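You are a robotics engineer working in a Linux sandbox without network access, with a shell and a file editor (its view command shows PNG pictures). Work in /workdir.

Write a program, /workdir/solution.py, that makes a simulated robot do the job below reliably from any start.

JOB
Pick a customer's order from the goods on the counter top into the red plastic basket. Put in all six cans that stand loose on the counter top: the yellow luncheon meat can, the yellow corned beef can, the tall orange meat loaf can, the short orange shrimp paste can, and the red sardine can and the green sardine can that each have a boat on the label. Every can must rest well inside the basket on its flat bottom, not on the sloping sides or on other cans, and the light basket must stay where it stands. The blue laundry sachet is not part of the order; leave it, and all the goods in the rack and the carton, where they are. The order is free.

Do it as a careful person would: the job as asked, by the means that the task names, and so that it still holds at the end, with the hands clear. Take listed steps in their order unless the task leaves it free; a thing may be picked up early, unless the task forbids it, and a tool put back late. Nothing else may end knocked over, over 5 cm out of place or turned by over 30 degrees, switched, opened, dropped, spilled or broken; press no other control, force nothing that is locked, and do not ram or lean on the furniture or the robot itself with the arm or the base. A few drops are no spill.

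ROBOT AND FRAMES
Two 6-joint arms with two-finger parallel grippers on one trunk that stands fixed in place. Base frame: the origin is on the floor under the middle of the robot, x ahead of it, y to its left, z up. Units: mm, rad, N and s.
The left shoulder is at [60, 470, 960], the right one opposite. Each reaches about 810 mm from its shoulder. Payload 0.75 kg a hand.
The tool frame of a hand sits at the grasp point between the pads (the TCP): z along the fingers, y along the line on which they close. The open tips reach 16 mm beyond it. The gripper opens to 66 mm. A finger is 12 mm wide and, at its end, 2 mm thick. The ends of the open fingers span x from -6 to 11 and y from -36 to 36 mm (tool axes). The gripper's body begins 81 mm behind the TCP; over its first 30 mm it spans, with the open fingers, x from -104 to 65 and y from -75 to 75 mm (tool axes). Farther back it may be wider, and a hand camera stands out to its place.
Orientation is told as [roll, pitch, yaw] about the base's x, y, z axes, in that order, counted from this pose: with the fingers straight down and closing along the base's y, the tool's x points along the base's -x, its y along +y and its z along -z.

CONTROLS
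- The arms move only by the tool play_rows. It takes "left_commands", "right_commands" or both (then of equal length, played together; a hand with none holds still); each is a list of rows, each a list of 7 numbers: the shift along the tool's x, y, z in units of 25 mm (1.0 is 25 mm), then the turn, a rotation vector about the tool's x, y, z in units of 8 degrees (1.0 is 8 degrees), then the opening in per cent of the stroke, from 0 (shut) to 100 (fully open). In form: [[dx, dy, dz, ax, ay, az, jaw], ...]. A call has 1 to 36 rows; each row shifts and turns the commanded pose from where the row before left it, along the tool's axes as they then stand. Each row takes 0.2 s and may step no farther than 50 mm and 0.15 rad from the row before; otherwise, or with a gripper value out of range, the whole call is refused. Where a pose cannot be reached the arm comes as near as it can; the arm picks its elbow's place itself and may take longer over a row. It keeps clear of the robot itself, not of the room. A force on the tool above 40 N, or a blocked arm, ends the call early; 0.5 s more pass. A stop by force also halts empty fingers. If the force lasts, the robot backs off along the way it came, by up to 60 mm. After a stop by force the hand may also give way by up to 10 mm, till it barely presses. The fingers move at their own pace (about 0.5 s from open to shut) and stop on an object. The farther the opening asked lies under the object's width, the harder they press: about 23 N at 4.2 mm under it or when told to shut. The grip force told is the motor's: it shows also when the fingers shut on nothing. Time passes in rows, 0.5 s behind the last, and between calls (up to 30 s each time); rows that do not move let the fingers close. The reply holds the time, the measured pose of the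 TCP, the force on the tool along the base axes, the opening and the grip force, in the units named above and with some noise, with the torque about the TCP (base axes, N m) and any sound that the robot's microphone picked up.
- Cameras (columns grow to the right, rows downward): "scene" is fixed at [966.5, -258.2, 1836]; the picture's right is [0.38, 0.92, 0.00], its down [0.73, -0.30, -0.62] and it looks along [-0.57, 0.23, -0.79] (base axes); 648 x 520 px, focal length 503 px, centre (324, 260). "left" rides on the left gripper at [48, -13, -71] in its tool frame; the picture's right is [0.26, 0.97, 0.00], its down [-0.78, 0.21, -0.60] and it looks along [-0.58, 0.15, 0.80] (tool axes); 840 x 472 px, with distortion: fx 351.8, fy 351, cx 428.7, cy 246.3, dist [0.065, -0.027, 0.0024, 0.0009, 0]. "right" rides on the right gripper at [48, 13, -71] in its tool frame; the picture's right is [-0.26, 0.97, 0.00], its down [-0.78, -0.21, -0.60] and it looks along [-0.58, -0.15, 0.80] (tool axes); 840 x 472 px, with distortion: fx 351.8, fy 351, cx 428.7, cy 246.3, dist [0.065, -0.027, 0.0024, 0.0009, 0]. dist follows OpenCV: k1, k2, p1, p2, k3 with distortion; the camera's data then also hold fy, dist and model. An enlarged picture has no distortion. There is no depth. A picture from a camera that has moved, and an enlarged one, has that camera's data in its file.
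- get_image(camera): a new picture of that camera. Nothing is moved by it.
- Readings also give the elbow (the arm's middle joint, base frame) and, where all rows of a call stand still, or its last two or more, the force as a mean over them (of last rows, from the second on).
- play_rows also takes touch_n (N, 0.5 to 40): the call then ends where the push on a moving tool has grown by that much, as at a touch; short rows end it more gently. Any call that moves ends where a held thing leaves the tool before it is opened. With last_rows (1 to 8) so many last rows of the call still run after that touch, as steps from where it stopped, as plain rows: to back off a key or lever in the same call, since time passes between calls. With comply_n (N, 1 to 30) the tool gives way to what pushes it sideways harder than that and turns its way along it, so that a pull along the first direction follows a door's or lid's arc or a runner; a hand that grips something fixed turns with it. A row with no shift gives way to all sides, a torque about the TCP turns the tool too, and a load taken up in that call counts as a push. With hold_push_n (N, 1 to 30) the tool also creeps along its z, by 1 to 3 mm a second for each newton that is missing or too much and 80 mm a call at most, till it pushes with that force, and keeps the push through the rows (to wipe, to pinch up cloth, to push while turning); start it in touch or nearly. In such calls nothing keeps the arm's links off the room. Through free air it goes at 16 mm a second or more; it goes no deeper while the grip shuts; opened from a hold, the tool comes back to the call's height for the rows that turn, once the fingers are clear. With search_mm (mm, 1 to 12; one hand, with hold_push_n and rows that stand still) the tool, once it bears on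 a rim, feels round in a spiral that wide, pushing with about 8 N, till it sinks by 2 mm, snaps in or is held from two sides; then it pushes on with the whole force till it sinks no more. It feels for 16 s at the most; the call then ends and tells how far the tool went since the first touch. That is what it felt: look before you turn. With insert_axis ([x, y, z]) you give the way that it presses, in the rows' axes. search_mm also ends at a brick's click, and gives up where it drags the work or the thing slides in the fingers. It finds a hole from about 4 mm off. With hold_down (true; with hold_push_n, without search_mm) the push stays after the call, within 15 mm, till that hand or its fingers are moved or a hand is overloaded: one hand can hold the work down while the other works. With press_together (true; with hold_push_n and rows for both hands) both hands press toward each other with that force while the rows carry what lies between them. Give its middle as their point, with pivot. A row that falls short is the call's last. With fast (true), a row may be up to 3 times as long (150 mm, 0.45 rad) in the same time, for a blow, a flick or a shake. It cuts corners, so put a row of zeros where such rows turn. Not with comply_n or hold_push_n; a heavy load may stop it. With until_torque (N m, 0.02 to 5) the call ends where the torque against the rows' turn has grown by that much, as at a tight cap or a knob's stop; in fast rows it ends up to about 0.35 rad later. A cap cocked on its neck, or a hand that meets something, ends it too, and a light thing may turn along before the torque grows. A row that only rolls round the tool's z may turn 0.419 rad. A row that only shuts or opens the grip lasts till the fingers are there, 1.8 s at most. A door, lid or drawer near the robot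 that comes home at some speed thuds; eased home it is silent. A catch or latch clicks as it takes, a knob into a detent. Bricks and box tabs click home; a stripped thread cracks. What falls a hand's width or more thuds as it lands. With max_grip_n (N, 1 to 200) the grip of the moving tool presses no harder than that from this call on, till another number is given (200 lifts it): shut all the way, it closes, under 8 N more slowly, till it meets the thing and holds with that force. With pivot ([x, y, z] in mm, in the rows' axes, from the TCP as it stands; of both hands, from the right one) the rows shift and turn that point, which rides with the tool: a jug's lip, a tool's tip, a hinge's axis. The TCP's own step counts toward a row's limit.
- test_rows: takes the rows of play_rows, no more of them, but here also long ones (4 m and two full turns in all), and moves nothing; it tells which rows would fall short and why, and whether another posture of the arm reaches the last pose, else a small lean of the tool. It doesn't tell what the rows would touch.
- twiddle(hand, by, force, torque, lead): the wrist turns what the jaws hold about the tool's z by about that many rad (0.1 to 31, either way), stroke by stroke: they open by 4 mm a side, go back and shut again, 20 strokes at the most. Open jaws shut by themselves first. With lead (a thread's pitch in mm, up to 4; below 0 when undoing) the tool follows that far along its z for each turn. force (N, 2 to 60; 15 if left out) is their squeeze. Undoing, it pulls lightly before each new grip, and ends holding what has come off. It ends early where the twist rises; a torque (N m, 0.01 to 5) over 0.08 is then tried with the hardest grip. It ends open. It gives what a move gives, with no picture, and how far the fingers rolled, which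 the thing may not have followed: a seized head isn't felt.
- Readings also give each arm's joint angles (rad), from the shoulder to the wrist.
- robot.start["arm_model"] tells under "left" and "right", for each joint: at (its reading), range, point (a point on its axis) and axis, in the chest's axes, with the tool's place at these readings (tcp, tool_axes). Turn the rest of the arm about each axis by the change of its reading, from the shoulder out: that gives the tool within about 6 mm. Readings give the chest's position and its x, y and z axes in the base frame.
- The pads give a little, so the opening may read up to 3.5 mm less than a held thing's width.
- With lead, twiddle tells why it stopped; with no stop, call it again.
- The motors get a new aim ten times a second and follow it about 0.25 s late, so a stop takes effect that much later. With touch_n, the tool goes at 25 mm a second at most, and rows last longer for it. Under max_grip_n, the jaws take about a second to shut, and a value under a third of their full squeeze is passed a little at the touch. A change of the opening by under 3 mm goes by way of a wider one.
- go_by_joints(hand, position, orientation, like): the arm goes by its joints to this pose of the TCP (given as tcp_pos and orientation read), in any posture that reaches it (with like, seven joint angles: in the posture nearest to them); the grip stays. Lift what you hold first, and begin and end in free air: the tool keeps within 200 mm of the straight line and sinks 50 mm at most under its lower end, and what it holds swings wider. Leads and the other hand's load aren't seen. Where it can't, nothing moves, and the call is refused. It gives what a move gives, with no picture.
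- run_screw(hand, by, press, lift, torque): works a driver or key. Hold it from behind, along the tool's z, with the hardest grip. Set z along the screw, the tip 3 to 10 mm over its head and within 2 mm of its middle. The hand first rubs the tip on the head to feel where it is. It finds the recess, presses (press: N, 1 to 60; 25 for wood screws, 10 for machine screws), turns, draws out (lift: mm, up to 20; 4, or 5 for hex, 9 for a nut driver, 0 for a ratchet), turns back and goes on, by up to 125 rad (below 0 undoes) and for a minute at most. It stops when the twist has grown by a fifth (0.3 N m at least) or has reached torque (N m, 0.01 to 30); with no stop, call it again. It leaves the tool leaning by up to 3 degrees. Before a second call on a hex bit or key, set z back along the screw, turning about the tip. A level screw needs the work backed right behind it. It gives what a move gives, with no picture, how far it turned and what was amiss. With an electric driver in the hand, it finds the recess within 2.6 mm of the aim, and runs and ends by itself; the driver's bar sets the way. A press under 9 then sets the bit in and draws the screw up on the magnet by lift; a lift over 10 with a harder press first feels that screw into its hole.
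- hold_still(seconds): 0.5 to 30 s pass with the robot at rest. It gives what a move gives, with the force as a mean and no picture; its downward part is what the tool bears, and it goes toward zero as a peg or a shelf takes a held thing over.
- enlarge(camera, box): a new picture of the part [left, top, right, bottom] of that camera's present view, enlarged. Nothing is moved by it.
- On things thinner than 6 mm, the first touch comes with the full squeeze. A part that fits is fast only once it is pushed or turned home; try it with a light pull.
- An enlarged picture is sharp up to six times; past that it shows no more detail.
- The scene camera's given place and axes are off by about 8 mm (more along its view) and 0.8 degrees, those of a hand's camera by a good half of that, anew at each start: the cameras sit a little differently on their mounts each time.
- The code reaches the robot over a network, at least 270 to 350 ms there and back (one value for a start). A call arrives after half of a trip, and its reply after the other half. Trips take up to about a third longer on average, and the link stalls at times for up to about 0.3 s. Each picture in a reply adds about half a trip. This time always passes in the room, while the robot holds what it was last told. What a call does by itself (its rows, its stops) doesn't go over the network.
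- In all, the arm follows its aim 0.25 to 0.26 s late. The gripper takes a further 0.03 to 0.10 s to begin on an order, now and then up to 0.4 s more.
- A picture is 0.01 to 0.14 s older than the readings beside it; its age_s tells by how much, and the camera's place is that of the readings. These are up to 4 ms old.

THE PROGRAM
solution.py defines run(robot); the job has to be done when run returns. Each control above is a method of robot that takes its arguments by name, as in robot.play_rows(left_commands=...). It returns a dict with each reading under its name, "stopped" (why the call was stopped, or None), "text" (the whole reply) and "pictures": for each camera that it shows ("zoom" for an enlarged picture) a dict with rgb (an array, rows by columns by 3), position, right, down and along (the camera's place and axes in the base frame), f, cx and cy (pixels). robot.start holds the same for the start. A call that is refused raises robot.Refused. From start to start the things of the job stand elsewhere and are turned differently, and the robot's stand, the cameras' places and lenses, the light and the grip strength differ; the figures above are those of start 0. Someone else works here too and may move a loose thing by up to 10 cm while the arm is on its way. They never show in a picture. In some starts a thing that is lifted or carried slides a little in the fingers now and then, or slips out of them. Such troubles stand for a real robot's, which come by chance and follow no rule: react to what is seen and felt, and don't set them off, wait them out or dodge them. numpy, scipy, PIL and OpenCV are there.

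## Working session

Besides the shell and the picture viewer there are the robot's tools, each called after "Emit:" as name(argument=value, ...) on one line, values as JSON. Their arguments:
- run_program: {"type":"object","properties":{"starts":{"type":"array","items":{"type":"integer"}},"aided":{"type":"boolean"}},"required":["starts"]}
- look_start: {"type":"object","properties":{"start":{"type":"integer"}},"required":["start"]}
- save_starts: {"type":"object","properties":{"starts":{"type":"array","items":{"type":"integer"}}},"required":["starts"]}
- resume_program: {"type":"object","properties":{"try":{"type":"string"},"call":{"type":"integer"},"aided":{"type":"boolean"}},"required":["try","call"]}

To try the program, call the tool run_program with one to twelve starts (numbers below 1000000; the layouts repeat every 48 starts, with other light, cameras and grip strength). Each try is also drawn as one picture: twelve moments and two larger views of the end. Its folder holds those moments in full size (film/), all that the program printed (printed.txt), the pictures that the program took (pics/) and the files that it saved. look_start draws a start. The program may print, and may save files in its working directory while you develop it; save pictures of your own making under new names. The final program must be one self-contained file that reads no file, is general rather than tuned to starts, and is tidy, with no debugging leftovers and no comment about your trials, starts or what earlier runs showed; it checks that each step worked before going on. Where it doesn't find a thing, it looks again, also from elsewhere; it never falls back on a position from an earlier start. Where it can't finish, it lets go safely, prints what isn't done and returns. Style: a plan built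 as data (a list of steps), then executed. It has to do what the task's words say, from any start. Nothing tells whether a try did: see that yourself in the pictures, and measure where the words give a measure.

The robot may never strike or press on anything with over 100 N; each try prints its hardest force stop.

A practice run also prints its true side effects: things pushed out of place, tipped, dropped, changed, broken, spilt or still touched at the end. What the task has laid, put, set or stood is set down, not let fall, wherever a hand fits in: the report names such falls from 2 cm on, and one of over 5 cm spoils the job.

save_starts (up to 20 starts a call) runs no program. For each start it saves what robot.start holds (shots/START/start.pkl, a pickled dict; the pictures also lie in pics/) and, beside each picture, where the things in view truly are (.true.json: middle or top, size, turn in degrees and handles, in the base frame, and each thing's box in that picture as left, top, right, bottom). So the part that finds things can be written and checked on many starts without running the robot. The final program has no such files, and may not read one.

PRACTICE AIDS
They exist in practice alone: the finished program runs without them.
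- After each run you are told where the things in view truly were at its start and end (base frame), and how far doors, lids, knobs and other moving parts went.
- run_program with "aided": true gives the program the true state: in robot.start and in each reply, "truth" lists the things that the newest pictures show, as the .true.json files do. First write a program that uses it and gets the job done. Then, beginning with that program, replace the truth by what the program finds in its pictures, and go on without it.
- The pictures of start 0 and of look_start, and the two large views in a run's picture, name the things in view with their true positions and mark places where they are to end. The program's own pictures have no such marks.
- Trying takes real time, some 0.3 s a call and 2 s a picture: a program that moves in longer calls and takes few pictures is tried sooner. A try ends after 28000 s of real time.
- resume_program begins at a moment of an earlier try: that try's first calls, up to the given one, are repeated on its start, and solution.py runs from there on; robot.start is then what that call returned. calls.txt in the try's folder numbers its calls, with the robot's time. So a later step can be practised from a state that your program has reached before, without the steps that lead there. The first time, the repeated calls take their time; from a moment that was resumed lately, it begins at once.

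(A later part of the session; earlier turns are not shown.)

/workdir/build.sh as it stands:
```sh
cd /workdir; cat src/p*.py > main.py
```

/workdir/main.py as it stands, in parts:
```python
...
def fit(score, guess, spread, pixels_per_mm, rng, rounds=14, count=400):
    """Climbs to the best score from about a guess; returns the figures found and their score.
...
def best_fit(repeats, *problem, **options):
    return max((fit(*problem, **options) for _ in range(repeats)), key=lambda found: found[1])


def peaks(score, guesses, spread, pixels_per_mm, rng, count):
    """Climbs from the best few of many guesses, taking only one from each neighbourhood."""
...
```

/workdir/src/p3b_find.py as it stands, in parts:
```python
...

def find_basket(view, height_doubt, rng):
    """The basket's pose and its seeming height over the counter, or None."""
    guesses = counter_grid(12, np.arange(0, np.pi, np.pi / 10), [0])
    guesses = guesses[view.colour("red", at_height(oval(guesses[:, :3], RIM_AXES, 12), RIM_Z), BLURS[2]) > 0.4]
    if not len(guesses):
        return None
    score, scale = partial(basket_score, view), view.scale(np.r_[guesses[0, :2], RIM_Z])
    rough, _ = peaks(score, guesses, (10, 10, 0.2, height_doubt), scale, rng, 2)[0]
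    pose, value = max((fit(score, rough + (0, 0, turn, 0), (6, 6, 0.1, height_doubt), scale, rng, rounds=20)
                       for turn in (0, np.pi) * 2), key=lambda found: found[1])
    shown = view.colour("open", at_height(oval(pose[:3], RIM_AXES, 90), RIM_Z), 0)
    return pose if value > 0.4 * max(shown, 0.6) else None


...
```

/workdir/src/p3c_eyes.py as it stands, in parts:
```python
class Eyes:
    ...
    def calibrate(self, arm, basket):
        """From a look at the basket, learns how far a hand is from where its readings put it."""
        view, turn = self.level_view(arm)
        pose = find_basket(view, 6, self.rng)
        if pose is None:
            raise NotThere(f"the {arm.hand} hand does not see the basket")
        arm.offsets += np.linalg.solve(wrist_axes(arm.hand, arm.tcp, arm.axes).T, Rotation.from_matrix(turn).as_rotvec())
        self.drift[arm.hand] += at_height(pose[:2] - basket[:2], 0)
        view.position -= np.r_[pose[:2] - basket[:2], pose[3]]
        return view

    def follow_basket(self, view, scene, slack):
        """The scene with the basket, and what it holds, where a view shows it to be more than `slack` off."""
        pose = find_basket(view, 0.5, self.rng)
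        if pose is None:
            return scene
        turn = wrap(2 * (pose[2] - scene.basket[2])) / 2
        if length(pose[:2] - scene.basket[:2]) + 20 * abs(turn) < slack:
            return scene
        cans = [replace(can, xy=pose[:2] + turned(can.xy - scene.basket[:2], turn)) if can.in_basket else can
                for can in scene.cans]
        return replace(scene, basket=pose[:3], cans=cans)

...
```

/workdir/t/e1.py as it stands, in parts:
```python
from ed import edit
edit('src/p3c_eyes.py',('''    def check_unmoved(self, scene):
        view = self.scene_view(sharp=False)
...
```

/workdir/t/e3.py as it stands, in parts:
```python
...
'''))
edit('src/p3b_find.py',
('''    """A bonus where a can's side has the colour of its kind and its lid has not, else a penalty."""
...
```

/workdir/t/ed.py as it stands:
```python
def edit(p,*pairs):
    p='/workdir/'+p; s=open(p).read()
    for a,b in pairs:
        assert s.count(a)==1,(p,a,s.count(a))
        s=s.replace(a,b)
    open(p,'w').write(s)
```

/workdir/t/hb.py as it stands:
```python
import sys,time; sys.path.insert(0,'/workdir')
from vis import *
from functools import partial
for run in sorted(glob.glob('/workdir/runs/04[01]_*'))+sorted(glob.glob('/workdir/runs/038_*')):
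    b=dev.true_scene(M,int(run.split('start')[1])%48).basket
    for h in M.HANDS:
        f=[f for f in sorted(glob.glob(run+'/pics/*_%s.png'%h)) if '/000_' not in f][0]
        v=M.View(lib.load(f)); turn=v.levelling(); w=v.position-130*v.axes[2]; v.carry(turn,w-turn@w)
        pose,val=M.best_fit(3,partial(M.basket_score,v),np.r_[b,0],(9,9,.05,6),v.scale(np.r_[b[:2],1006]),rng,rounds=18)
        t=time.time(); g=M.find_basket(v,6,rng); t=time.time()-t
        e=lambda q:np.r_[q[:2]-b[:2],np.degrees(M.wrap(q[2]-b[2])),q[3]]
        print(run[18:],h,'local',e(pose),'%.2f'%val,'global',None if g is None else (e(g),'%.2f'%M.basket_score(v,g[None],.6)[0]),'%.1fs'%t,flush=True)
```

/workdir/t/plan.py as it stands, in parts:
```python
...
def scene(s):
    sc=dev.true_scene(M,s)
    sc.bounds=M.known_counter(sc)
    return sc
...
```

```bash
cd /workdir; cat src/p2a_plan.py src/p2b_awkward.py
```

```text
# ---------------------------------------------------------------- planning

TILTS = np.radians([10, 20, 28, 35, 41, 47, 53])
YAWS = np.radians(np.arange(-120, 121, 10))
RELEASE = 60.0              # opening for letting go in the basket
HOVER_Z = CARTON_Z + 14     # of a carried can's foot
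SLOT_CELL = 3.0
RELAY_COST = 0.25
OVERLAP = 3.2               # the most that the model of a hand may cut into the model of a thing
TOO_RISKY = 1.5
DRAW_LIMIT = 0.5            # beyond this cost the flap is raised rather than a can drawn out from under it
HOPELESS = 100.0


def risk(gap):
    return np.exp(np.minimum(-gap / 4.0, 8)).astype(np.float32)


def snag_cost(scene, hand, xy, axes):
    """A cost on poses like those in which a move has gone wrong."""
    return sum(0.4 * np.exp(-(length(xy - place) / 35) ** 2 - (3 - (axes * bad).sum((-2, -1))) / 0.16)
               for which, place, bad in scene.snags if which == hand)


def reach_cost(scene, hand, xy, z, height):
    """Cost (..., tilt, yaw) of gripping at z and of holding the can high over that place."""
    xy, tilt, yaw = xy[..., None, None, :], TILTS[:, None], YAWS[None, :]
    low = stretch(hand, at_height(xy, z), tool_axes(yaw, tilt))
    arm, lean = height - GRIP_DEPTH, np.radians(10)
    high = stretch(hand, at_height(xy - heading(yaw) * arm * np.sin(lean), HOVER_Z + arm), tool_axes(yaw, tilt + lean))
    askew = abs(wrap(yaw - bearing(hand, xy)))
    return np.float32(0.3 * risk((REACH - low) * 0.5) + 0.15 * risk((REACH - high) * 0.5) + 0.01 * askew ** 2
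                      + (askew > 1.7) + 0.05 * (tilt - 0.5) ** 2 + snag_cost(scene, hand, xy, tool_axes(yaw, tilt)))


def gap_cost(xy, z, opening, posts, radius, top):
    """Cost (..., tilt, yaw) of a hand's nearness to posts."""
    gaps = [[hand_gap(xy, z, yaw, tilt, opening, posts, radius, top) for yaw in YAWS] for tilt in TILTS]
    return 0.5 * risk(np.moveaxis(np.array(gaps), (0, 1), (-2, -1)))


def counter_cost(scene, xy, height):
    """Cost (..., hand, tilt, yaw) of an open hand at a can on the counter, other cans apart."""
    z = COUNTER_Z + height - GRIP_DEPTH
    cost = gap_cost(xy, z, STROKE, oval(scene.basket, RIM_AXES, 72), RIM_R, HANDLE_Z)
    if scene.carton is not None:
        cost = cost + np.max([gap_cost(xy, z, STROKE, posts, 2.0, top) for posts, top in carton_posts(scene)], 0)
    return np.stack([cost + reach_cost(scene, hand, xy, z, height) for hand in HANDS], -3)


def neighbour_cost(xy, height, other):
    """Cost (..., 1, tilt, yaw) of a can and an open hand near another can."""
    ends = np.array([other.lid, other.foot])[:, :2]
    cost = gap_cost(xy, COUNTER_Z + height - GRIP_DEPTH, STROKE, ends, CAN_R, other.top)
    return (cost + risk(length(xy[..., None, :] - ends).min(-1) - 2 * CAN_R)[..., None, None])[..., None, :, :]


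@lru_cache(None)
def packing_cost(height, other_height):
    """Cost (dx, dy, tilt, yaw) of standing a can beside another one in the basket."""
    offset = grid(np.arange(-50, 51), np.arange(-50, 51)).reshape(101, 101, 2) * SLOT_CELL
    cost = gap_cost(offset, height - GRIP_DEPTH, RELEASE, np.zeros((1, 2)), CAN_R, other_height)
    return cost + risk(length(offset) - 2 * CAN_R)[..., None, None]


def basket_cost(scene):
    """The grid of places in the basket, and the cost (place, hand, tilt, yaw) for either height."""
    basket, cells = scene.basket, grid(np.arange(-32, 33), np.arange(-32, 33)).astype(int)
    wall = depth_inside(basket, FLOOR_AXES, basket[:2] + cells * SLOT_CELL) - CAN_R
    inside = wall > 5
    index = np.where(inside, np.cumsum(inside) - 1, -1).reshape(65, 65)
    xy, costs = basket[:2] + cells[inside] * SLOT_CELL, {}
    for height in (TALL, SHORT):
        z = FLOOR_Z + height - GRIP_DEPTH
        cost = gap_cost(xy, z, RELEASE, oval(basket, RIM_AXES, 72), RIM_R, HANDLE_Z - 3)
        cost += 1.5 * risk(wall[inside])[:, None, None]
        costs[height] = np.stack([cost + reach_cost(scene, hand, xy, z, height) for hand in HANDS], 1)
    return cells[inside], index, costs


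class Planner:
    """Finds the order, hands, grips and places that keep the widest gaps all round.

    Cans that are not ready to be taken, or not found yet, come last and only have a place kept for them.
    """

    def __init__(self, scene, ready, rng):
        self.scene, self.ready, self.rng = scene, ready, rng
        self.cans = (ready + [can for can in scene.cans if can not in ready and not can.in_basket]
                     + [Can(kind, np.zeros(2)) for kind in lacking(scene.cans)])
        self.cells, self.index, costs = basket_cost(scene)
        self.short = np.array([can.height == SHORT for can in self.cans], int)
        self.pair = np.array([[packing_cost(a, b) for b in (TALL, SHORT)] for a in (TALL, SHORT)])
        self.slot = np.array([costs[TALL], costs[SHORT]])
        for can in (can for can in scene.cans if can.in_basket):
            for end in (can.lid, can.foot)[:2 - can.upright]:
                cell = np.rint((end[:2] - scene.basket[:2]) / SLOT_CELL).astype(int)
                dx, dy = np.clip(self.cells - cell + 50, 0, 100).T
                self.slot += self.pair[:, int(can.top < RIM_Z), dx, dy][:, :, None]
        # pick[can, cans still there as bits] is the cost (hand, tilt, yaw) of taking that can.
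        there = np.arange(2 ** len(self.cans))
        self.pick = np.zeros((len(self.cans), len(there), 2, len(TILTS), len(YAWS)), np.float32)
        self.pick[len(ready):, there % 2 ** len(ready) > 0] = HOPELESS
        for i, can in enumerate(ready):
            self.pick[i] = counter_cost(scene, can.xy, can.height)
            for j, other in enumerate(self.cans):
                if j != i:
                    self.pick[i, there >> j & 1 == 1] += neighbour_cost(can.xy, can.height, other)
        spots, cost = free_spots(replace(scene, cans=[]))
        self.spots, self.spot_cost = np.vstack([spots, ready[0].xy]), np.r_[cost, HOPELESS]
        self.at_spots = {height: [counter_cost(scene, self.spots, height)]
                         + [neighbour_cost(self.spots, height, other) for other in self.cans]
                         for height in {can.height for can in ready}}
        self.fetch = self.pick.min(-1)
        for i, left in product(range(len(ready)), there):
            if left >> i & 1:
                self.fetch[i, left] = np.minimum(self.fetch[i, left], self.relays(i, left)[1].min(0))

    def relays(self, i, left):
        """A can may first be set on a free spot, to change the hand or the grip.

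        Returns the cost (spot, hand, tilt, yaw) of a hand there, and that (spot, hand, tilt) of fetching the can so.
        """
        fixed, *others = self.at_spots[self.cans[i].height]
        at_spot = fixed + sum(cost for j, cost in enumerate(others) if j != i and left >> j & 1)
        least = at_spot.min(-1)
        bringing = RELAY_COST + self.spot_cost + (least + self.pick[i, left].min(-1)).min((1, 2))
        return at_spot, least + bringing[:, None, None]

    def steps(self, order, slots):
        """For a batch of plans, yields each step's can, the cans left and the placing cost."""
        left = np.full(len(order), 2 ** len(self.cans) - 1)
        for k in range(len(self.cans)):
            can, beside = order[:, k], 0
            for j in range(k):
                dx, dy = np.clip(self.cells[slots[:, k]] - self.cells[slots[:, j]] + 50, 0, 100).T
                beside = beside + self.pair[self.short[can], self.short[order[:, j]], dx, dy][:, None]
            yield can, left, self.slot[self.short[can], slots[:, k]] + beside
            left = left - 2 ** can

    def cost(self, order, slots):
        return sum((self.fetch[can, left] + place.min(-1)).min((1, 2))
                   for can, left, place in self.steps(order, slots))

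    def vary(self, order, slots, spread):
        rng, rows, count = self.rng, np.arange(len(order)), len(self.cans)
        order, slots = order.copy(), slots.copy()
        a, b = rng.integers(count, size=(2, len(order)))
        for genes in (order, slots):
            swap = rows[rng.random(len(rows)) < 0.2]
            genes[swap, a[swap]], genes[swap, b[swap]] = genes[swap, b[swap]], genes[swap, a[swap]]
        jump = rng.normal(size=(*slots.shape, 2)) * (rng.random((*slots.shape, 1)) < 0.4)
        cell = np.rint(self.cells[slots] + jump * spread * rng.random((len(rows), 1, 1))).astype(int)
        moved = self.index[tuple(np.moveaxis(np.clip(cell + 32, 0, 64), -1, 0))]
        return order, np.where(moved < 0, slots, moved)

    def search(self, tribes=300):
        """Anneals many plans side by side; the worse half gives way to the better now and then."""
        rng, count = self.rng, len(self.cans)
        order = np.argsort(rng.random((tribes, count)), 1)
        slots = rng.integers(len(self.cells), size=(tribes, count))
        cost, rounds = self.cost(order, slots), 120 * count
        for turn in range(rounds):
            heat = 1 - turn / rounds
            new_order, new_slots = self.vary(order, slots, 1.5 + 14 * heat ** 2)
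            new_cost = self.cost(new_order, new_slots)
            take = new_cost < cost * np.exp(0.1 * heat * rng.exponential(size=tribes))
            order[take], slots[take], cost[take] = new_order[take], new_slots[take], new_cost[take]
            if turn % (rounds // 8) == rounds // 8 - 1:
                best = np.argsort(cost)[np.arange(tribes) % (tribes // 2)]
                order, slots, cost = order[best], slots[best], cost[best]
        best = cost.argmin()
        return order[best:best + 1], slots[best:best + 1]

    def plan(self):
        order, slots = self.search()
        moves = []
        for slot, ((i,), (left,), (place,)) in zip(slots[0], self.steps(order, slots)):
            can, pick = self.cans[i], self.pick[i, left]
            if can not in self.ready:
                break
            goal = Can(can.kind, self.scene.basket[:2] + self.cells[slot] * SLOT_CELL, in_basket=True, packed=True)
            at_spot, relayed = self.relays(i, left)
            relayed = (relayed + place.min(-1)).min((1, 2))
            if relayed.min() < (pick.min(-1) + place.min(-1)).min():
                spot = relayed.argmin()
                moves.append(best_move(can, pick, replace(can, xy=self.spots[spot]), at_spot[spot]))
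                can, pick = moves[-1].goal, at_spot[spot]
            moves.append(best_move(can, pick, goal, place))
        return moves


def best_move(can, pick, goal, place):
    """The move that costs least, given the costs (hand, tilt, yaw) at both of its ends."""
    hand, tilt = divmod((pick.min(-1) + place.min(-1)).argmin(), len(TILTS))
    first, last = (np.array([YAWS[end[hand, tilt].argmin()], TILTS[tilt], 0]) for end in (pick, place))
    return Move(HANDS[hand], can, first, goal, last)


def known_counter(scene):
    """The outline of what is surely counter: all between the things on it, and on to the line of the foremost."""
    spots = [can.xy for can in scene.cans] + [xy for xy in [scene.sachet] if xy is not None]
    points = np.vstack([oval(scene.basket, FLOOR_AXES, 24), *(oval(xy, CAN_R, 12) for xy in spots)])
    front = grid([points[:, 0].min() + 10], [points[:, 1].min(), points[:, 1].max()])
    return cv2.convexHull(np.float32(np.vstack([points, front])))


def free_spots(scene):
    """Bare places on the counter, and a cost that is least far from other things and from its bounds."""
    spots = grid(np.arange(200, 760, 15), np.arange(-560, 700, 15))
    inside = np.array([cv2.pointPolygonTest(scene.bounds, tuple(spot), True) for spot in spots]) - CAN_R
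    gap = np.minimum(clearance(scene, at_height(spots, RIM_Z)), clearance(scene, at_height(spots, COUNTER_Z + CAN_R)))
    if scene.sachet is not None:
        gap = np.minimum(gap, length(spots - scene.sachet) - 50)
    if scene.flap != LAID:          # a carried can does not pass over a raised flap
        gap = np.minimum(gap, scene.carton[1] - CARTON_HALF[1] - spots[:, 1])
    free = (inside > 0) & (gap > CAN_R + 20) & (depth_inside(scene.basket, RIM_AXES, spots) < 0)
    return spots[free], 0.05 * (np.exp(-inside / 30) + np.exp((CAN_R - gap) / 40))[free]


def slanting_cost(scene, tcp, axes, ground, opening=STROKE):
    """Cost (pose, hand) of a hand that comes along its fingers to each of some poses."""
    tcp, fingers = np.broadcast_arrays(tcp, axes[..., 2])
    yaw, _, roll = tool_angles(axes).T
    costs = []
    for hand in HANDS:
        span = np.max([stretch(hand, tcp + way, axes) for way in (0, -90 * fingers, 50 * UP - 90 * fingers)], 0)
        askew = abs(wrap(yaw - bearing(hand, tcp)))
        costs.append(risk((REACH - span) * 0.5) + 0.01 * askew ** 2 + HOPELESS * (askew > 2.4) + 0.2 * roll ** 2
                     + snag_cost(scene, hand, tcp[:, :2], axes))
    costs = np.stack(costs, -1)
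    points = hand_points(opening, 9.0)
    doubt = 0.04 * np.maximum(length(points) - 40, 0)
    for i in np.flatnonzero(costs.min(-1) < TOO_RISKY):
        skin = tcp[i] + points @ axes[i].T
        gap = (skin[:, 2] - ground - doubt).min()
        if gap > -OVERLAP:
            way = skin - np.array([0, 25, 55, 90])[:, None, None] * fingers[i]
            near = way[..., 2] < CARTON_Z + 30 + SIDE_FLAP * (scene.flap != LAID)
            gap = (clearance(scene, way[near]) - np.broadcast_to(doubt, near.shape)[near]).min(initial=gap + 2)
        costs[i] += 0.5 * risk(gap) + HOPELESS * (gap <= -OVERLAP)
    return costs


def grips(scene, can, tilts, depths, shies=(0,)):
    """Ways to grip a can across, best first: (cost, hand, tilt to its axis, depth, shy, tool angles)."""
    options = grid(np.radians(np.arange(-180, 180, 5 if can.upright else 10)), tilts, depths, shies)
    axes = turning(UP, can.axis) @ tool_axes(options[:, 0], options[:, 1])
    usable = (axes[:, 2, 2] < -0.25) & (abs(axes[:, 2, 1]) < 0.55)
    options, axes = options[usable], axes[usable]
    depth, shy = options[:, 2:3], options[:, 3:]
    costs = slanting_cost(scene, can.lid - depth * can.axis - shy * axes[..., 2], axes, can.ground) + 0.02 * shy
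    order = np.unravel_index(np.argsort(costs, None)[:(costs < TOO_RISKY).sum()], costs.shape)
    return [(costs[i, hand], HANDS[hand], *options[i, 1:], tool_angles(axes[i])) for i, hand in zip(*order)]


def open_spots(scene, count):
    """A few of the freest spots, spread over the counter."""
    spots, cost = free_spots(scene)
    for _ in range(count):
        if len(spots):
            best = spots[cost.argmin()]
            yield best
            apart = length(spots - best) > 60
            spots, cost = spots[apart], cost[apart]


def stand_up(scene, can):
    """A move that stands a stray can on a free spot, or else lays it so that this can be done next."""
    scene = scene.swapping(can)
    spots = np.array(list(open_spots(scene, 14)))
    rank, yaw = grid(np.arange(len(spots)), np.radians(np.arange(-180, 180, 20))).T
    xy, depths = spots[rank.astype(int)], (18, 30, 44) if can.height == TALL else (20, 27)

    @lru_cache(None)
    def holding(upright, tilt, depth, shy):
        """For each of the places, the cost (place, hand) and the axes of a hand at the can."""
        goal = Can(can.kind, xy, lying=None if upright else yaw)
        axes = tool_axes(yaw, tilt) if upright else tool_axes(yaw + np.pi * (tilt < 0), tilt - np.sign(tilt) * np.pi / 2)
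        tcp = goal.lid - depth * goal.axis - shy * axes[..., 2]
        return slanting_cost(scene, tcp, axes, COUNTER_Z) + 0.003 * rank[:, None], axes

    def best(upright, tilts, depths, later, least):
        move = None
        for cost, hand, tilt, depth, shy, pick in grips(scene, can, np.radians(np.r_[tilts, -tilts]), depths, (0, 8)):
            if cost < least:
                costs, axes = holding(upright, tilt, depth, shy)
                costs = cost + costs[:, HANDS.index(hand)] + later
                i = costs.argmin()
                if costs[i] < least:
                    goal = Can(can.kind, xy[i], lying=None if upright else yaw[i], ends_known=can.ends_known)
                    least, move = costs[i], Move(hand, can, pick, goal, tool_angles(axes[i]), depth, shy, slanting=True)
        return move

    def standing_next():
        ways = product(np.radians((44, 62, -53)), depths[:1], [0])
        return np.min([holding(False, *way)[0] + holding(True, *way)[0].min(0) for way in ways], (0, 2))

    if not len(spots):
        return None
    return (best(True, np.arange(17, 81, 9), depths, 0, TOO_RISKY / 2)
            or not can.upright and best(False, np.arange(30, 151, 12), [can.height / 2], standing_next(), TOO_RISKY)
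            or best(True, np.arange(17, 81, 9), depths, 0, 2 * TOO_RISKY))


def under_flap(scene, can, margin):
    ends = at_height(np.array([can.lid, can.foot])[:, :2], CARTON_Z)
    return scene.carton is not None and carton_gap(scene, ends).min() < CAN_R + margin


def draw_out(scene, can, limit):
    """A move that grips a can low down and draws it out from under the carton's flap."""
    scene = scene.swapping(can)
    tilts = np.arange(45, 82, 6) if can.upright else np.arange(-120, 121, 15)
    for first, hand, _, depth, shy, pick in grips(scene, can, np.radians(tilts), np.arange(24, 55, 6), (0, 10)):
        axes, gaps = tool_axes(*pick), []
        for far in range(0, 161, 8):
            goal = replace(can, xy=can.xy - far * unit(axes[:2, 2]))
            gaps.append(clearance(scene, line(goal.foot, goal.lid, 5)[1:4]).min() - CAN_R)
            if not under_flap(scene, goal, 22):
                tcp = goal.lid - depth * goal.axis - shy * axes[:, 2]
                cost = slanting_cost(scene, tcp, axes[None], COUNTER_Z)[0, HANDS.index(hand)]
                if max(first, cost) < limit and min(gaps) > min(gaps[0], 5) - 1:
                    return Move(hand, can, pick, goal, pick, depth, shy, slanting=True, drawn=True)
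                break
    return None


def fold(scene, goal):
    """Steps, one or none, in which the fingertips get behind the flap's front end and turn it to an angle."""
    if scene.flap == goal:
        return []
    yaw, tilt, bite, out, behind = grid(np.radians(np.arange(-30, 41, 10)), np.radians(np.arange(44, 69, 8)),
                                        (13, 19), np.arange(28, 85, 14), (30, 42, 54)).T
    axes, sense = tool_axes(yaw, tilt), np.sign(goal - scene.flap)
    angles = np.r_[scene.flap, np.linspace(scene.flap, goal, 9)][:, None]
    tips = by_flap(angles, bite - FLAP_HALF, np.vstack([out, np.linspace(out, 72, 9)]),
                   -sense * np.vstack([behind, np.full((9, len(out)), 13)]))
    ways = at_height(scene.carton, 0) + tips - 16 * axes[..., 2]
    costs = sum(slanting_cost(scene, ways[end], axes, COUNTER_Z, 0) for end in (0, -1))
    i, hand = divmod((costs + (0.001 * (behind - out) - 0.01 * bite)[:, None]).argmin(), len(HANDS))
    return [Fold(HANDS[hand], goal, ways[:, i], np.array([yaw[i], tilt[i], 0]))] if costs[i, hand] < TOO_RISKY else []


def make_plan(scene, rng):
    """The list of steps that packs the order, as far as it can be foreseen.

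    The flap is raised only for cans that cannot be had or found otherwise, when no other can is left to take.
    """
    loose, ready = [can for can in scene.cans if not can.packed], []
    covered = [can for can in loose if under_flap(replace(scene, flap=LAID), can, 4) and can.xy[1] < scene.carton[1]]
    for can in loose if scene.flap == LAID else covered:
        if under_flap(scene, can, 4):
            move = draw_out(scene, can, DRAW_LIMIT if can in covered and scene.flap == LAID else TOO_RISKY)
        elif can.in_basket or not can.upright:
            move = stand_up(scene, can)
        else:
            move = ready.append(can)
        if move:
            return [move] + (make_plan(move.outcome(scene), rng) if move.goal.upright else [])
    if ready:
        return Planner(scene, ready, rng).plan()
    if covered and scene.flap < RAISED - 0.3:
        rest = make_plan(replace(scene, flap=RAISED), rng)
        if isinstance(next(iter(rest), None), Move):
            return [step for first in fold(scene, RAISED) for step in (first, *rest)]
    if lacking(scene.cans) and scene.carton is not None and not scene.lifted:
        return fold(scene, RAISED)
    return fold(scene, LAID)
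```

```bash
cd /workdir/t; cat > e60.py <<'E'
from ed import edit
edit('src/p3b_find.py',
('''def find_basket(view, height_doubt, rng):
    """The basket's pose and its seeming height over the counter, or None."""
''','''def find_basket(view, height_doubt, rng, *expected):
    """The basket's pose and its seeming height over the counter, or None. An expected pose is tried as well."""
'''),
('''    rough, _ = peaks(score, guesses, (10, 10, 0.2, height_doubt), scale, rng, 2)[0]
    pose, value = max((fit(score, rough + (0, 0, turn, 0), (6, 6, 0.1, height_doubt), scale, rng, rounds=20)
                       for turn in (0, np.pi) * 2), key=lambda found: found[1])
''','''    starts = [peaks(score, guesses, (10, 10, 0.2, height_doubt), scale, rng, 2)[0][0], *(np.r_[pose, 0] for pose in expected)]
    pose, value = max((best_fit(2, score, start + (0, 0, turn, 0), (8, 8, 0.1, height_doubt), scale, rng, rounds=20)
                       for start, turn in product(starts, (0, np.pi))), key=lambda found: found[1])
'''))
edit('src/p3c_eyes.py',
('pose = find_basket(view, 6, self.rng)','pose = find_basket(view, 6, self.rng, basket)'),
('pose = find_basket(view, 0.5, self.rng)','pose = find_basket(view, 0.5, self.rng, scene.basket)'))
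E
python e60.py; sh ../build.sh
sed -i 's/g=M.find_basket(v,6,rng)/g=M.find_basket(v,6,rng,b+np.r_[rng.normal(size=2)*6,np.pi*rng.integers(2)])/' hb.py; time python hb.py
```

```text
start174388 left local [-7.2 -6.  -2.1  3.1] 0.69 global (array([-7.2, -6.1, -2.1,  3. ]), '0.69') 2.3s
start174388 right local [  6.5 -13.4   0.4   6.8] 0.63 global (array([  6.4, -13.6,   0.4,   6.9]), '0.63') 1.8s
start177855 left local [-5.  -5.  -0.4  1.2] 0.60 global (array([-5. , -5. , -0.4,  1.2]), '0.60') 1.6s
start177855 right local [0.7 1.3 0.3 4.1] 0.65 global (array([0.6, 1.2, 0.3, 4.1]), '0.65') 1.8s
start383468 left local [-12.5 -14.5  -0.3   1.8] 0.65 global (array([-12.6, -14.6,  -0.2,   1.6]), '0.65') 1.6s
start383468 right local [-9.5 11.3  1.5 -5.2] 0.58 global (array([-9.5, 11.3,  1.5, -5.2]), '0.58') 1.6s
start83167 left local [-4.9  0.1  0.4  2.2] 0.56 global (array([-4.8,  0.1,  0.4,  2.2]), '0.56') 3.2s
start83167 right local [ 2.9 -5.2 -1.1  3. ] 0.63 global (array([ 2.9, -5.2, -1.1,  3. ]), '0.63') 2.7s
start874546 left local [-7.3 -3.2  0.4  7.1] 0.66 global (array([-7.3, -3.2,  0.4,  7.1]), '0.66') 1.8s
start874546 right local [-5.7 11.   0.7  4.1] 0.72 global (array([-5.7, 11. ,  0.7,  4.1]), '0.72') 1.8s
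start98321 left local [ 6.   4.7 -0.2 -1.8] 0.65 global (array([ 6. ,  4.7, -0.2, -1.8]), '0.65') 2.0s
start98321 right local [ 3.4 -6.1  0.9 -2.4] 0.55 global (array([  2.5,  -6.4, 178.5,   3.4]), '0.56') 2.8s
start156270 left local [-11.9  -5.3  -0.4  -1.8] 0.69 global (array([-12.2,  -5.2,  -0.7,  -1.7]), '0.69') 1.6s
start156270 right local [ -2.7 -10.5   0.2  10.1] 0.54 global (array([ -2.7, -10.4,   0.2,  10.1]), '0.54') 1.9s
start170028 left local [-2.9 -0.8 -1.4  9.6] 0.63 global (array([-2.9, -0.8, -1.5,  9.6]), '0.63') 1.5s
start170028 right local [14.6 -5.1 -0.6 -0.7] 0.57 global (array([14.7, -5.1, -0.6, -0.6]), '0.57') 1.5s
start29099 left local [ 2.6  4.5 -0.4 -0.1] 0.70 global (array([ 2.6,  4.5, -0.4, -0.1]), '0.70') 1.5s
start29099 right local [-2.9  4.1  1.9  3.2] 0.61 global (array([-2.9,  4.1,  2.1,  3.3]), '0.61') 1.7s
start379106 left local [ 5.7 -7.9  0.5 -4.9] 0.64 global (array([ 5.7, -7.9,  0.5, -4.9]), '0.64') 1.5s
start379106 right local [ 2.2 -3.1 -0.5  2.5] 0.65 global (array([ 2.2, -3.1, -0.5,  2.5]), '0.65') 2.0s
start405923 left local [-1.1 -3.3 -0.8  0.3] 0.66 global (array([-1.1, -3.3, -0.8,  0.3]), '0.66') 3.1s
start405923 right local [ 9.6  8.5 -0.7 -8.9] 0.62 global (array([ 9.6,  8.5, -0.8, -8.9]), '0.62') 2.5s
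start901504 left local [ 8.5 12.9  0.1  0.1] 0.55 global (array([ 8.5, 13. ,  0. ,  0.1]), '0.55') 2.4s
start901504 right local [ 0.1  1.4  0.6 -9.3] 0.66 global (array([ 0.1,  1.4,  0.6, -9.5]), '0.66') 2.4s
start103 left local [-6.8  0.6  2.6  0.7] 0.57 global (array([  -5.3,   -0.4, -179.9,   -5.5]), '0.57') 1.9s
start103 right local [ 6.8 -1.1  0.2 -1.1] 0.61 global (array([ 6.8, -1. ,  0.2, -1.1]), '0.61') 2.1s
start85 left local [-2.4  1.   0.2  3.5] 0.67 global (array([-2.4,  1. ,  0.2,  3.5]), '0.67') 3.0s
start85 right local [  6.7 -14.8   1.    6.7] 0.61 global (array([  6.7, -14.8,   1. ,   6.7]), '0.61') 3.1s
real	1m22.483s
user	1m21.769s
sys	0m0.:00s
```

Emit:
run_program(starts=[170028,901504], aided=true)

```text
start 170028: the program ran to its end; ended at 391 s after 213 calls; force stops 0; side effects: none; picture: runs/045_start170028/film.png
truly, at the start (base frame, mm): shrimp paste can middle [527.0, -331.0, 947.0], turned -120.0 degrees; plastic basket middle [445.0, 18.0, 963.0], turned -176.0 degrees; luncheon meat can middle [314.0, 329.0, 964.0], turned -12.0 degrees; boat-label sardine can middle [399.0, -233.0, 964.0], turned -162.0 degrees; boat-label sardine can middle [385.0, 188.0, 964.0], turned -72.0 degrees; corned beef can middle [531.0, 386.0, 964.0], turned 160.0 degrees; meat loaf can middle [323.0, -330.0, 964.0], turned 154.0 degrees; red basket handle middle [441.0, 82.0, 1010.0], turned to -0.0 degrees (shut 0.0, open 180.0); card drawer middle [448.0, 282.0, 848.0], slid to 0.0 (shut 0.0, open 280.0); sardine carton front flap middle [593.0, 250.0, 983.0], turned to 248.0 degrees (shut 0.0, open 252.0); cloth drawer middle [448.0, -291.0, 848.0], slid to 0.0 (shut 0.0, open 280.0); coin middle [600.0, 610.0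, 921.0], turned -90.0 degrees; fish-label sardine can middle [648.0, 337.0, 968.0], turned -92.0 degrees; sardine carton left flap middle [705.0, 421.0, 1017.0], turned to 186.0 degrees (shut 0.0, open 194.0); coin middle [635.0, 585.0, 921.0], turned -20.0 degrees
truly, at the end (base frame, mm): shrimp paste can middle [497.0, 59.0, 950.0], turned -119.0 degrees; plastic basket middle [446.0, 18.0, 963.0], turned -176.0 degrees; luncheon meat can middle [367.0, 27.0, 967.0], turned -2.0 degrees; boat-label sardine can middle [405.0, -27.0, 967.0], turned -122.0 degrees; boat-label sardine can middle [426.0, 69.0, 967.0], turned -112.0 degrees; corned beef can middle [525.0, -2.0, 967.0], turned 130.0 degrees; meat loaf can middle [458.0, 6.0, 967.0], turned 144.0 degrees; red basket handle middle [441.0, 82.0, 1010.0], turned to -0.0 degrees (shut 0.0, open 180.0)
truly, parts that move: red basket handle turns from 0 (shut) to 180 (open) degrees: -0 at the start, -0 to -0 on the way, -0 at the end; card drawer slides from 0 (shut) to 280 (open) mm: 0 at the start, 0 to 0 on the way, 0 at the end; sardine carton front flap turns from 0 (shut) to 252 (open) degrees: 248 at the start, 248 to 248 on the way, 248 at the end; cloth drawer slides from 0 (shut) to 280 (open) mm: 0 at the start, 0 to 0 on the way, 0 at the end; sardine carton left flap turns from 0 (shut) to 194 (open) degrees: 186 at the start, 186 to 186 on the way, 186 at the end; sardine carton right flap turns from 0 (shut) to 194 (open) degrees: 186 at the start, 186 to 186 on the way, 186 at the end

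start 901504: the program ran to its end; ended at 430 s after 234 calls; force stops 6, the hardest at 40 N; side effects: none; picture: runs/045_start901504/film.png
truly, at the start (base frame, mm): shrimp paste can middle [578.0, -425.0, 947.0], turned -94.0 degrees; plastic basket middle [454.0, -83.0, 963.0], turned 68.0 degrees; luncheon meat can middle [390.0, 153.0, 964.0], turned 136.0 degrees; boat-label sardine can middle [409.0, -294.0, 964.0], turned 4.0 degrees; boat-label sardine can middle [528.0, 259.0, 964.0], turned 85.0 degrees; corned beef can middle [505.0, 134.0, 964.0], turned 38.0 degrees; meat loaf can middle [487.0, -410.0, 964.0], turned 77.0 degrees; red basket handle middle [514.0, -107.0, 1010.0], turned to -0.0 degrees (shut 0.0, open 180.0); card drawer middle [498.0, 432.0, 848.0], slid to 0.0 (shut 0.0, open 280.0); sardine carton front flap middle [643.0, 400.0, 983.0], turned to 248.0 degrees (shut 0.0, open 252.0); cloth drawer middle [498.0, -141.0, 848.0], slid to 0.0 (shut 0.0, open 280.0)
truly, at the end (base frame, mm): shrimp paste can middle [494.0, -10.0, 950.0], turned -114.0 degrees; plastic basket middle [454.0, -83.0, 963.0], turned 68.0 degrees; luncheon meat can middle [483.0, -142.0, 967.0], turned 56.0 degrees; boat-label sardine can middle [419.0, -152.0, 967.0], turned 25.0 degrees; boat-label sardine can middle [508.0, -77.0, 967.0], turned 45.0 degrees; corned beef can middle [431.0, -25.0, 967.0], turned 39.0 degrees; meat loaf can middle [409.0, -84.0, 967.0], turned 167.0 degrees
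truly, parts that move: red basket handle turns from 0 (shut) to 180 (open) degrees: -0 at the start, -0 to -0 on the way, -0 at the end; card drawer slides from 0 (shut) to 280 (open) mm: 0 at the start, 0 to 0 on the way, 0 at the end; sardine carton front flap turns from 0 (shut) to 252 (open) degrees: 248 at the start, 248 to 248 on the way, 248 at the end; cloth drawer slides from 0 (shut) to 280 (open) mm: 0 at the start, 0 to 0 on the way, 0 at the end; sardine carton right flap turns from 0 (shut) to 194 (open) degrees: 186 at the start, 186 to 186 on the way, 186 at the end
```

```bash
df -h /workdir | tail -1; du -sh /workdir/shots /workdir/runs; ls /workdir/shots | wc -l
```

```text
/dev/vda        252G  3.1G   79G   4% /
342M	/workdir/shots
1.3G	/workdir/runs
73
```

```bash
cd /workdir; cut -c1-230 runs/045_start170028/notes.txt | grep -v "^   shut\|^   open\|^PLAN"; grep "!!\|STOP\|^END" runs/045_start901504/notes.txt | cut -c1-250
```

```text
  look_at 11 [464.6  31.8] left
  look_at 15 [464.6  31.8] right
FIX 24 basket [449.6  14.3] 2 (array([445.,  18.]), -176.0) carton [709.4 247.4] [705. 250.] sachet [687.9 -40.9] shift [-15.  -17.5  11.3] drift {'left': array([-1. ,  4.1,  0. ]), 'right': array([ 1. , -4.1,  0. ])} twist [array
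SURVEY 29 t39 cpu22 orange[327, -333] e5; red[390, 182] e8; yellow[537, 376] e12; green[403, -236] e6; yellow[320, 322] e9; short[531, -334] e5 | scores [0.77, 0.71, 0.69, 0.68, 0.66, 0.65]
MOVE 29 t39 right short[531, -334] [30. 53.  0.] -> short[504, 53]P [30. 53.  0.] depth 14.0 0.0  
   loc 31 d11 clear 0.64 moved [-2.6 -0.3 -2.9] lid-tcp [ 106.    -1.  -134.7] err [-1.9  0.9  0.8] ('seen-true', array([ 2.2, -7.1, -2.9]))
   loc 36 d7 clear 0.69 moved [0.4 0.2 3.1] lid-tcp [ 13.6   1.4 -25.9] err [-0.3 -1.1  0.9] ('seen-true', array([ 2.9, -7.1,  0.2]))
   loc 38 d4 clear 0.65 moved [0.6 0.3 0.8] lid-tcp [ 0.3 -0.2 14.7] err [-0.3 -0.8  1. ] ('seen-true', array([ 3.1, -6.9,  1. ]))
   load 41 clear 0.66 foot moved [2.7 1.  0.6] axis [-0.6 -0.1 -0. ]  err [-1.1 -1.   3.3] w 52.2 ('true-read', array([-2.6,  7.7, -0.3]), 'tilt', 1)
   load 43 clear 0.68 foot moved [2.8 0.8 0.4] axis [-0.5  0.2  0. ]  err [-0.3 -0.3  2.2] w 52.2 ('true-read', array([-8.1,  8. , -1.5]), 'tilt', 1)
   load 48 clear 0.63 foot moved [-0.5 -0.6 -0.4] axis [ 0.7  0.7 -0. ]  err [-1.6  1.1  2.2] w 52.2 ('true-read', array([-8.1,  8. , -2.4]), 'tilt', 1)
SURVEY 60 t123 cpu52 orange[327, -333] e5; yellow[535, 381] e7; red[390, 182] e8; green[403, -236] e6; yellow[320, 322] e9; short[500, 56]P e4 | scores [0.87, 0.82, 0.81, 0.78, 0.76, 0.66]
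MOVE 60 t123 left yellow[535, 381] [-10.  47.   0.] -> yellow[528, -4]P [-40.  47.   0.] depth 14.0 0.0  
   loc 62 d11 clear 0.68 moved [ 3.7  1.6 -2.2] lid-tcp [ 89.4   4.3 -99.5] err [-1.5 -1.8 -0.2] ('seen-true', array([ 6.5,  0.4, -2.4]))
   loc 67 d7 clear 0.75 moved [-4.5 -0.4  4.1] lid-tcp [  7.6  -1.  -24.8] err [-0.9 -0.8  0.1] ('seen-true', array([2.8, 0.2, 1.6]))
   loc 69 d4 clear 0.68 moved [ 0.4 -0.1  0.2] lid-tcp [ 0.2 -1.4 14.2] err [-0.6  0.4  0.1] ('seen-true', array([2.7, 0.1, 1.8]))
   load 72 clear 0.95 foot moved [ 0.  -0.2 -0.2] axis [0.1 0.2 0. ]  err [-0.6  0.7  3.6] w 52.6 ('true-read', array([-3.2, -0.5, -1.2]), 'tilt', 1)
   load 74 clear 0.95 foot moved [-0.2 -0.2 -0.3] axis [ 0.2  0.1 -0. ]  err [-0.9  1.3 -1.2] w 52.6 ('true-read', array([-3. , -0. , -3.7]), 'tilt', 0)
   load 79 clear 0.98 foot moved [-0.3 -0.1 -0.3] axis [ 0.3  0.1 -0. ]  err [-1.   1.2 -2.4] w 52.6 ('true-read', array([-2.8,  0.2, -3.1]), 'tilt', 0)
SURVEY 91 t187 cpu74 yellow[527, -5]P e4; orange[327, -333] e5; red[390, 182] e8; green[403, -236] e6; yellow[320, 322] e9; short[500, 56]P e4 | scores [0.95, 0.87, 0.81, 0.78, 0.76, 0.65]
MOVE 91 t187 right orange[327, -333] [30. 35.  0.] -> orange[462, 2]P [20. 35.  0.] depth 14.0 0.0  
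   loc 93 d11 clear 0.68 moved [-1.6  2.3 -3. ] lid-tcp [  82.3    1.4 -101.8] err [-2.1  0.5  1.3] ('seen-true', array([ 2.8, -4.6, -3.2]))
   loc 98 d7 clear 0.70 moved [-0.9 -0.9  2.9] lid-tcp [  8.5   0.  -28. ] err [-1.2 -1.1  1.7] ('seen-true', array([ 2.2, -5.6, -0.3]))
   loc 100 d4 clear 0.72 moved [-0.2 -0.4 -0. ] lid-tcp [-0.9 -0.2 14.2] err [-0.7 -0.8  1.5] ('seen-true', array([ 2.3, -6.1, -0.4]))
   load 103 clear 0.74 foot moved [ 0.5 -0.3 -0.3] axis [-0.2  0.2 -0. ]  err [-1.1  0.3  1.1] w 52.9 ('true-read', array([-2.4,  5.7,  0.1]), 'tilt', 1)
   load 105 clear 0.75 foot moved [ 0.4 -0.5 -0.2] axis [-0.2  0.3 -0. ]  err [ 0.4  0.8 -2. ] w 52.9 ('true-read', array([-9.4,  6.3, -0.8]), 'tilt', 3)
   load 110 clear 0.77 foot moved [ 0.2 -0.5  0. ] axis [-0.4  0.1  0. ]  err [-3.8  1.2 -2.5] w 52.9 ('true-read', array([-6.2,  8.5, -1.4]), 'tilt', 1)
SURVEY 122 t241 cpu87 orange[461, 3]P e4; yellow[527, -5]P e3; red[390, 182] e8; green[403, -236] e6; yellow[320, 322] e9; short[500, 56]P e4 | scores [1.03, 0.93, 0.82, 0.78, 0.76, 0.65]
MOVE 122 t241 right green[403, -236] [30. 20.  0.] -> green[408, -31]P [70. 20.  0.] depth 14.0 0.0  
   loc 124 d11 clear 0.67 moved [-2.4  2.1 -3.4] lid-tcp [  85.7    0.8 -102.3] err [-2.6  1.   1.4] ('seen-true', array([ 3.5, -4.8, -3.6]))
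   loc 129 d7 clear 0.63 moved [ 0.1 -2.   4. ] lid-tcp [  4.8  -1.9 -25.9] err [-1.3 -1.5  0.7] ('seen-true', array([ 3.2, -7.7,  0.3]))
   loc 131 d4 clear 0.66 moved [-0.2  0.2  0.4] lid-tcp [-0.4 -1.5 13.8] err [-1.8  0.2  1.3] ('seen-true', array([ 3.2, -7.4,  0.7]))
   load 134 clear 0.69 foot moved [ 0.3 -0.5 -0.8] axis [-0.2  0.4 -0. ]  err [-0.4 -0.6  0.3] w 52.8 ('true-read', array([-2.9,  6.8, -0.5]), 'tilt', 1)
   load 136 clear 0.72 foot moved [ 0.3 -0.1 -1. ] axis [-0.1  0.  -0. ]  err [ 1.6 -2.5  1. ] w 52.8 ('true-read', array([-6.1,  7.1, -1.9]), 'tilt', 1)
   load 141 clear 0.57 foot moved [ 1.   2.2 -1.5] axis [-0.5 -0.8 -0. ]  err [-1.5 -0.6 -2.2] w 52.8 ('true-read', array([-5.9,  7.7, -1.7]), 'tilt', 1)
SURVEY 153 t292 cpu99 orange[461, 3]P e4; green[407, -30]P e4; yellow[527, -5]P e3; red[390, 182] e8; yellow[320, 322] e9; short[500, 57]P e4 | scores [1.04, 1.04, 0.91, 0.81, 0.76, 0.65]
MOVE 153 t292 left red[390, 182] [-40.  20.   0.] -> red[432, 62]P [-80.  20.   0.] depth 14.0 0.0  
   loc 155 d11 clear 0.71 moved [-0.4  0.7  0.4] lid-tcp [ 86.4   1.2 -97.7] err [-2.4  0.7  0.7] ('seen-true', array([ 4.5, -1.3,  0.2]))
   loc 159 d7 clear 0.77 moved [-0.6  0.7  1.3] lid-tcp [  2.4   0.4 -29.9] err [-0.3 -0.5  0.5] ('seen-true', array([ 3.5, -0.5,  1.5]))
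   loc 161 d4 clear 0.61 moved [ 1.8 -3.3 -1.9] lid-tcp [ 4.3 -1.3 11.7] err [-1.1  0.1  0.9] ('seen-true', array([ 5.4, -3.7, -0.5]))
   load 164 clear 0.67 foot moved [ 4.9 -2.1 -1.2] axis [-2.8  1.  -0.1]  err [0.3 1.  0.7] w 53.0 ('true-read', array([-6.8,  3.2,  0.3]), 'tilt', 0)
   load 166 clear 0.71 foot moved [ 2.4 -4.8 -1. ] axis [-1.5  2.8 -0.1]  err [ 1.1  1.7 -0.6] w 53.0 ('true-read', array([-5. ,  4.5, -0.6]), 'tilt', 1)
   load 171 clear 0.55 foot moved [ 2.  -4.4 -1.1] axis [-1.2  2.6 -0.1]  err [0.8 1.4 0.5] w 53.0 ('true-read', array([-3.9,  4.2, -0.6]), 'tilt', 1)
SURVEY 183 t339 cpu110 orange[461, 3]P e4; green[408, -30]P e4; red[429, 66]P e5; yellow[527, -5]P e3; yellow[320, 322] e9; short[500, 56]P e4 | scores [1.05, 1.04, 0.93, 0.9, 0.76, 0.65]
MOVE 183 t339 left yellow[320, 322] [-30.  20.   0.] -> yellow[372, 23]P [-20.  20.   0.] depth 14.0 0.0  
   loc 185 d11 clear 0.72 moved [ 0.3  1.2 -0.2] lid-tcp [  79.7    1.8 -100.2] err [-2.5  0.8  2.5] ('seen-true', array([ 4.9, -0.8, -0.5]))
   loc 189 d7 clear 0.70 moved [-1.3  1.1  1. ] lid-tcp [  3.4  -0.1 -30.1] err [-0.9  1.2  2.3] ('seen-true', array([ 3.9, -0.1,  0.5]))
   loc 191 d4 clear 0.83 moved [-0.6 -0.1  0.1] lid-tcp [-1.3 -0.5 14.2] err [-0.3  0.8  2.1] ('seen-true', array([ 3.5, -0.2,  0.6]))
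   load 194 clear 0.77 foot moved [ 0.8 -0.2 -0.3] axis [-0.3 -0.2 -0. ]  err [-0.4  0.6  0.7] w 53.0 ('true-read', array([-4.7,  0.4, -0.2]), 'tilt', 0)
   load 196 clear 0.81 foot moved [ 0.4  0.3 -0.2] axis [-0.1 -0.4  0. ]  err [0.7 0.  0.7] w 53.0 ('true-read', array([-4.2,  0.6, -2.8]), 'tilt', 0)
   load 201 clear 0.79 foot moved [ 0.3  0.3 -0.2] axis [-0.1 -0.4 -0. ]  err [-1.1  0.1  1. ] w 53.0 ('true-read', array([-2.5,  1.2, -3.1]), 'tilt', 1)
SURVEY 213 t388 cpu119 orange[461, 3]P e4; green[408, -30]P e4; red[429, 66]P e5; yellow[371, 24]P e5; yellow[527, -5]P e4; short[500, 56]P e4 | scores [1.03, 0.99, 0.96, 0.95, 0.9, 0.65]
END t388 calls 213 cpu 119 [('short', 13.8, 0, 923.0), ('yellow', 13.9, 0, 923.0), ('green', 13.7, 0, 923.0), ('red', 10.7, 0, 923.0), ('yellow', 8.2, 0, 923.0), ('orange', 50.5, 0, 923.0)]
   STOP 144 stopped in row 4 (left hand): the force on the tool passed its limit at 40 N (the readings are from after the stop); the commanded pose is now the measured one []
   STOP 146 stopped in row 1 (left hand): the force on the tool passed its limit at 40 N (the readings are from after the stop); the commanded pose is now the measured one []
   STOP 148 stopped in row 2 (left hand): the force on the tool passed its limit at 40 N (the readings are from after the stop); the commanded pose is now the measured one []
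   STOP 151 stopped in row 3 (left hand): the force on the tool passed its limit at 40 N (the readings are from after the stop); the commanded pose is now the measured one []
   STOP 153 stopped in row 3 (left hand): the force on the tool passed its limit at 40 N (the readings are from after the stop); the commanded pose is now the measured one []
   STOP 196 stopped in row 1 (left hand): the force on the tool passed its limit at 40 N (the readings are from after the stop); the commanded pose is now the measured one []
END t428 calls 234 cpu 116 [('short', 11.7, 0, 923.0), ('yellow', 7.3, 0, 923.0), ('green', 17.9, 0, 923.0), ('red', 13.5, 0, 923.0), ('yellow', 12.3, 0, 923.0), ('orange', 21.3, 0, 923.0)]
```

Emit:
save_starts(starts=[500020,500021,500022,500023,500024,500025,500026,500027,500028,500029,500030,500031,500032,500033,500034,500035,500036,500037,500038,500039])

```text
shots/500020: start.pkl, pics/000_scene.true.json, pics/000_right.true.json, pics/000_left.true.json
shots/500021: start.pkl, pics/000_scene.true.json, pics/000_right.true.json, pics/000_left.true.json
shots/500022: start.pkl, pics/000_scene.true.json, pics/000_right.true.json, pics/000_left.true.json
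shots/500023: start.pkl, pics/000_scene.true.json, pics/000_right.true.json, pics/000_left.true.json
shots/500024: start.pkl, pics/000_scene.true.json, pics/000_right.true.json, pics/000_left.true.json
shots/500025: start.pkl, pics/000_scene.true.json, pics/000_right.true.json, pics/000_left.true.json
shots/500026: start.pkl, pics/000_scene.true.json, pics/000_right.true.json, pics/000_left.true.json
shots/500027: start.pkl, pics/000_scene.true.json, pics/000_right.true.json, pics/000_left.true.json
shots/500028: start.pkl, pics/000_scene.true.json, pics/000_right.true.json, pics/000_left.true.json
shots/500029: start.pkl, pics/000_scene.true.json, pics/000_right.true.json, pics/000_left.true.json
shots/500030: start.pkl, pics/000_scene.true.json, pics/000_right.true.json, pics/000_left.true.json
shots/500031: start.pkl, pics/000_scene.true.json, pics/000_right.true.json, pics/000_left.true.json
shots/500032: start.pkl, pics/000_scene.true.json, pics/000_right.true.json, pics/000_left.true.json
shots/500033: start.pkl, pics/000_scene.true.json, pics/000_right.true.json, pics/000_left.true.json
shots/500034: start.pkl, pics/000_scene.true.json, pics/000_right.true.json, pics/000_left.true.json
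shots/500035: start.pkl, pics/000_scene.true.json, pics/000_right.true.json, pics/000_left.true.json
shots/500036: start.pkl, pics/000_scene.true.json, pics/000_right.true.json, pics/000_left.true.json
shots/500037: start.pkl, pics/000_scene.true.json, pics/000_right.true.json, pics/000_left.true.json
shots/500038: start.pkl, pics/000_scene.true.json, pics/000_right.true.json, pics/000_left.true.json
shots/500039: start.pkl, pics/000_scene.true.json, pics/000_right.true.json, pics/000_left.true.json
```

Emit:
save_starts(starts=[500040,500041,500042,500043,500044,500045,500046,500047,500048,500049,500050,500051,500052,500053,500054,500055,500056,500057,500058,500059])

```text
shots/500040: start.pkl, pics/000_scene.true.json, pics/000_right.true.json, pics/000_left.true.json
shots/500041: start.pkl, pics/000_scene.true.json, pics/000_right.true.json, pics/000_left.true.json
shots/500042: start.pkl, pics/000_scene.true.json, pics/000_right.true.json, pics/000_left.true.json
shots/500043: start.pkl, pics/000_scene.true.json, pics/000_right.true.json, pics/000_left.true.json
shots/500044: start.pkl, pics/000_scene.true.json, pics/000_right.true.json, pics/000_left.true.json
shots/500045: start.pkl, pics/000_scene.true.json, pics/000_right.true.json, pics/000_left.true.json
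shots/500046: start.pkl, pics/000_scene.true.json, pics/000_right.true.json, pics/000_left.true.json
shots/500047: start.pkl, pics/000_scene.true.json, pics/000_right.true.json, pics/000_left.true.json
shots/500048: start.pkl, pics/000_scene.true.json, pics/000_right.true.json, pics/000_left.true.json
shots/500049: start.pkl, pics/000_scene.true.json, pics/000_right.true.json, pics/000_left.true.json
shots/500050: start.pkl, pics/000_scene.true.json, pics/000_right.true.json, pics/000_left.true.json
shots/500051: start.pkl, pics/000_scene.true.json, pics/000_right.true.json, pics/000_left.true.json
shots/500052: start.pkl, pics/000_scene.true.json, pics/000_right.true.json, pics/000_left.true.json
shots/500053: start.pkl, pics/000_scene.true.json, pics/000_right.true.json, pics/000_left.true.json
shots/500054: start.pkl, pics/000_scene.true.json, pics/000_right.true.json, pics/000_left.true.json
shots/500055: start.pkl, pics/000_scene.true.json, pics/000_right.true.json, pics/000_left.true.json
shots/500056: start.pkl, pics/000_scene.true.json, pics/000_right.true.json, pics/000_left.true.json
shots/500057: start.pkl, pics/000_scene.true.json, pics/000_right.true.json, pics/000_left.true.json
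shots/500058: start.pkl, pics/000_scene.true.json, pics/000_right.true.json, pics/000_left.true.json
shots/500059: start.pkl, pics/000_scene.true.json, pics/000_right.true.json, pics/000_left.true.json
```

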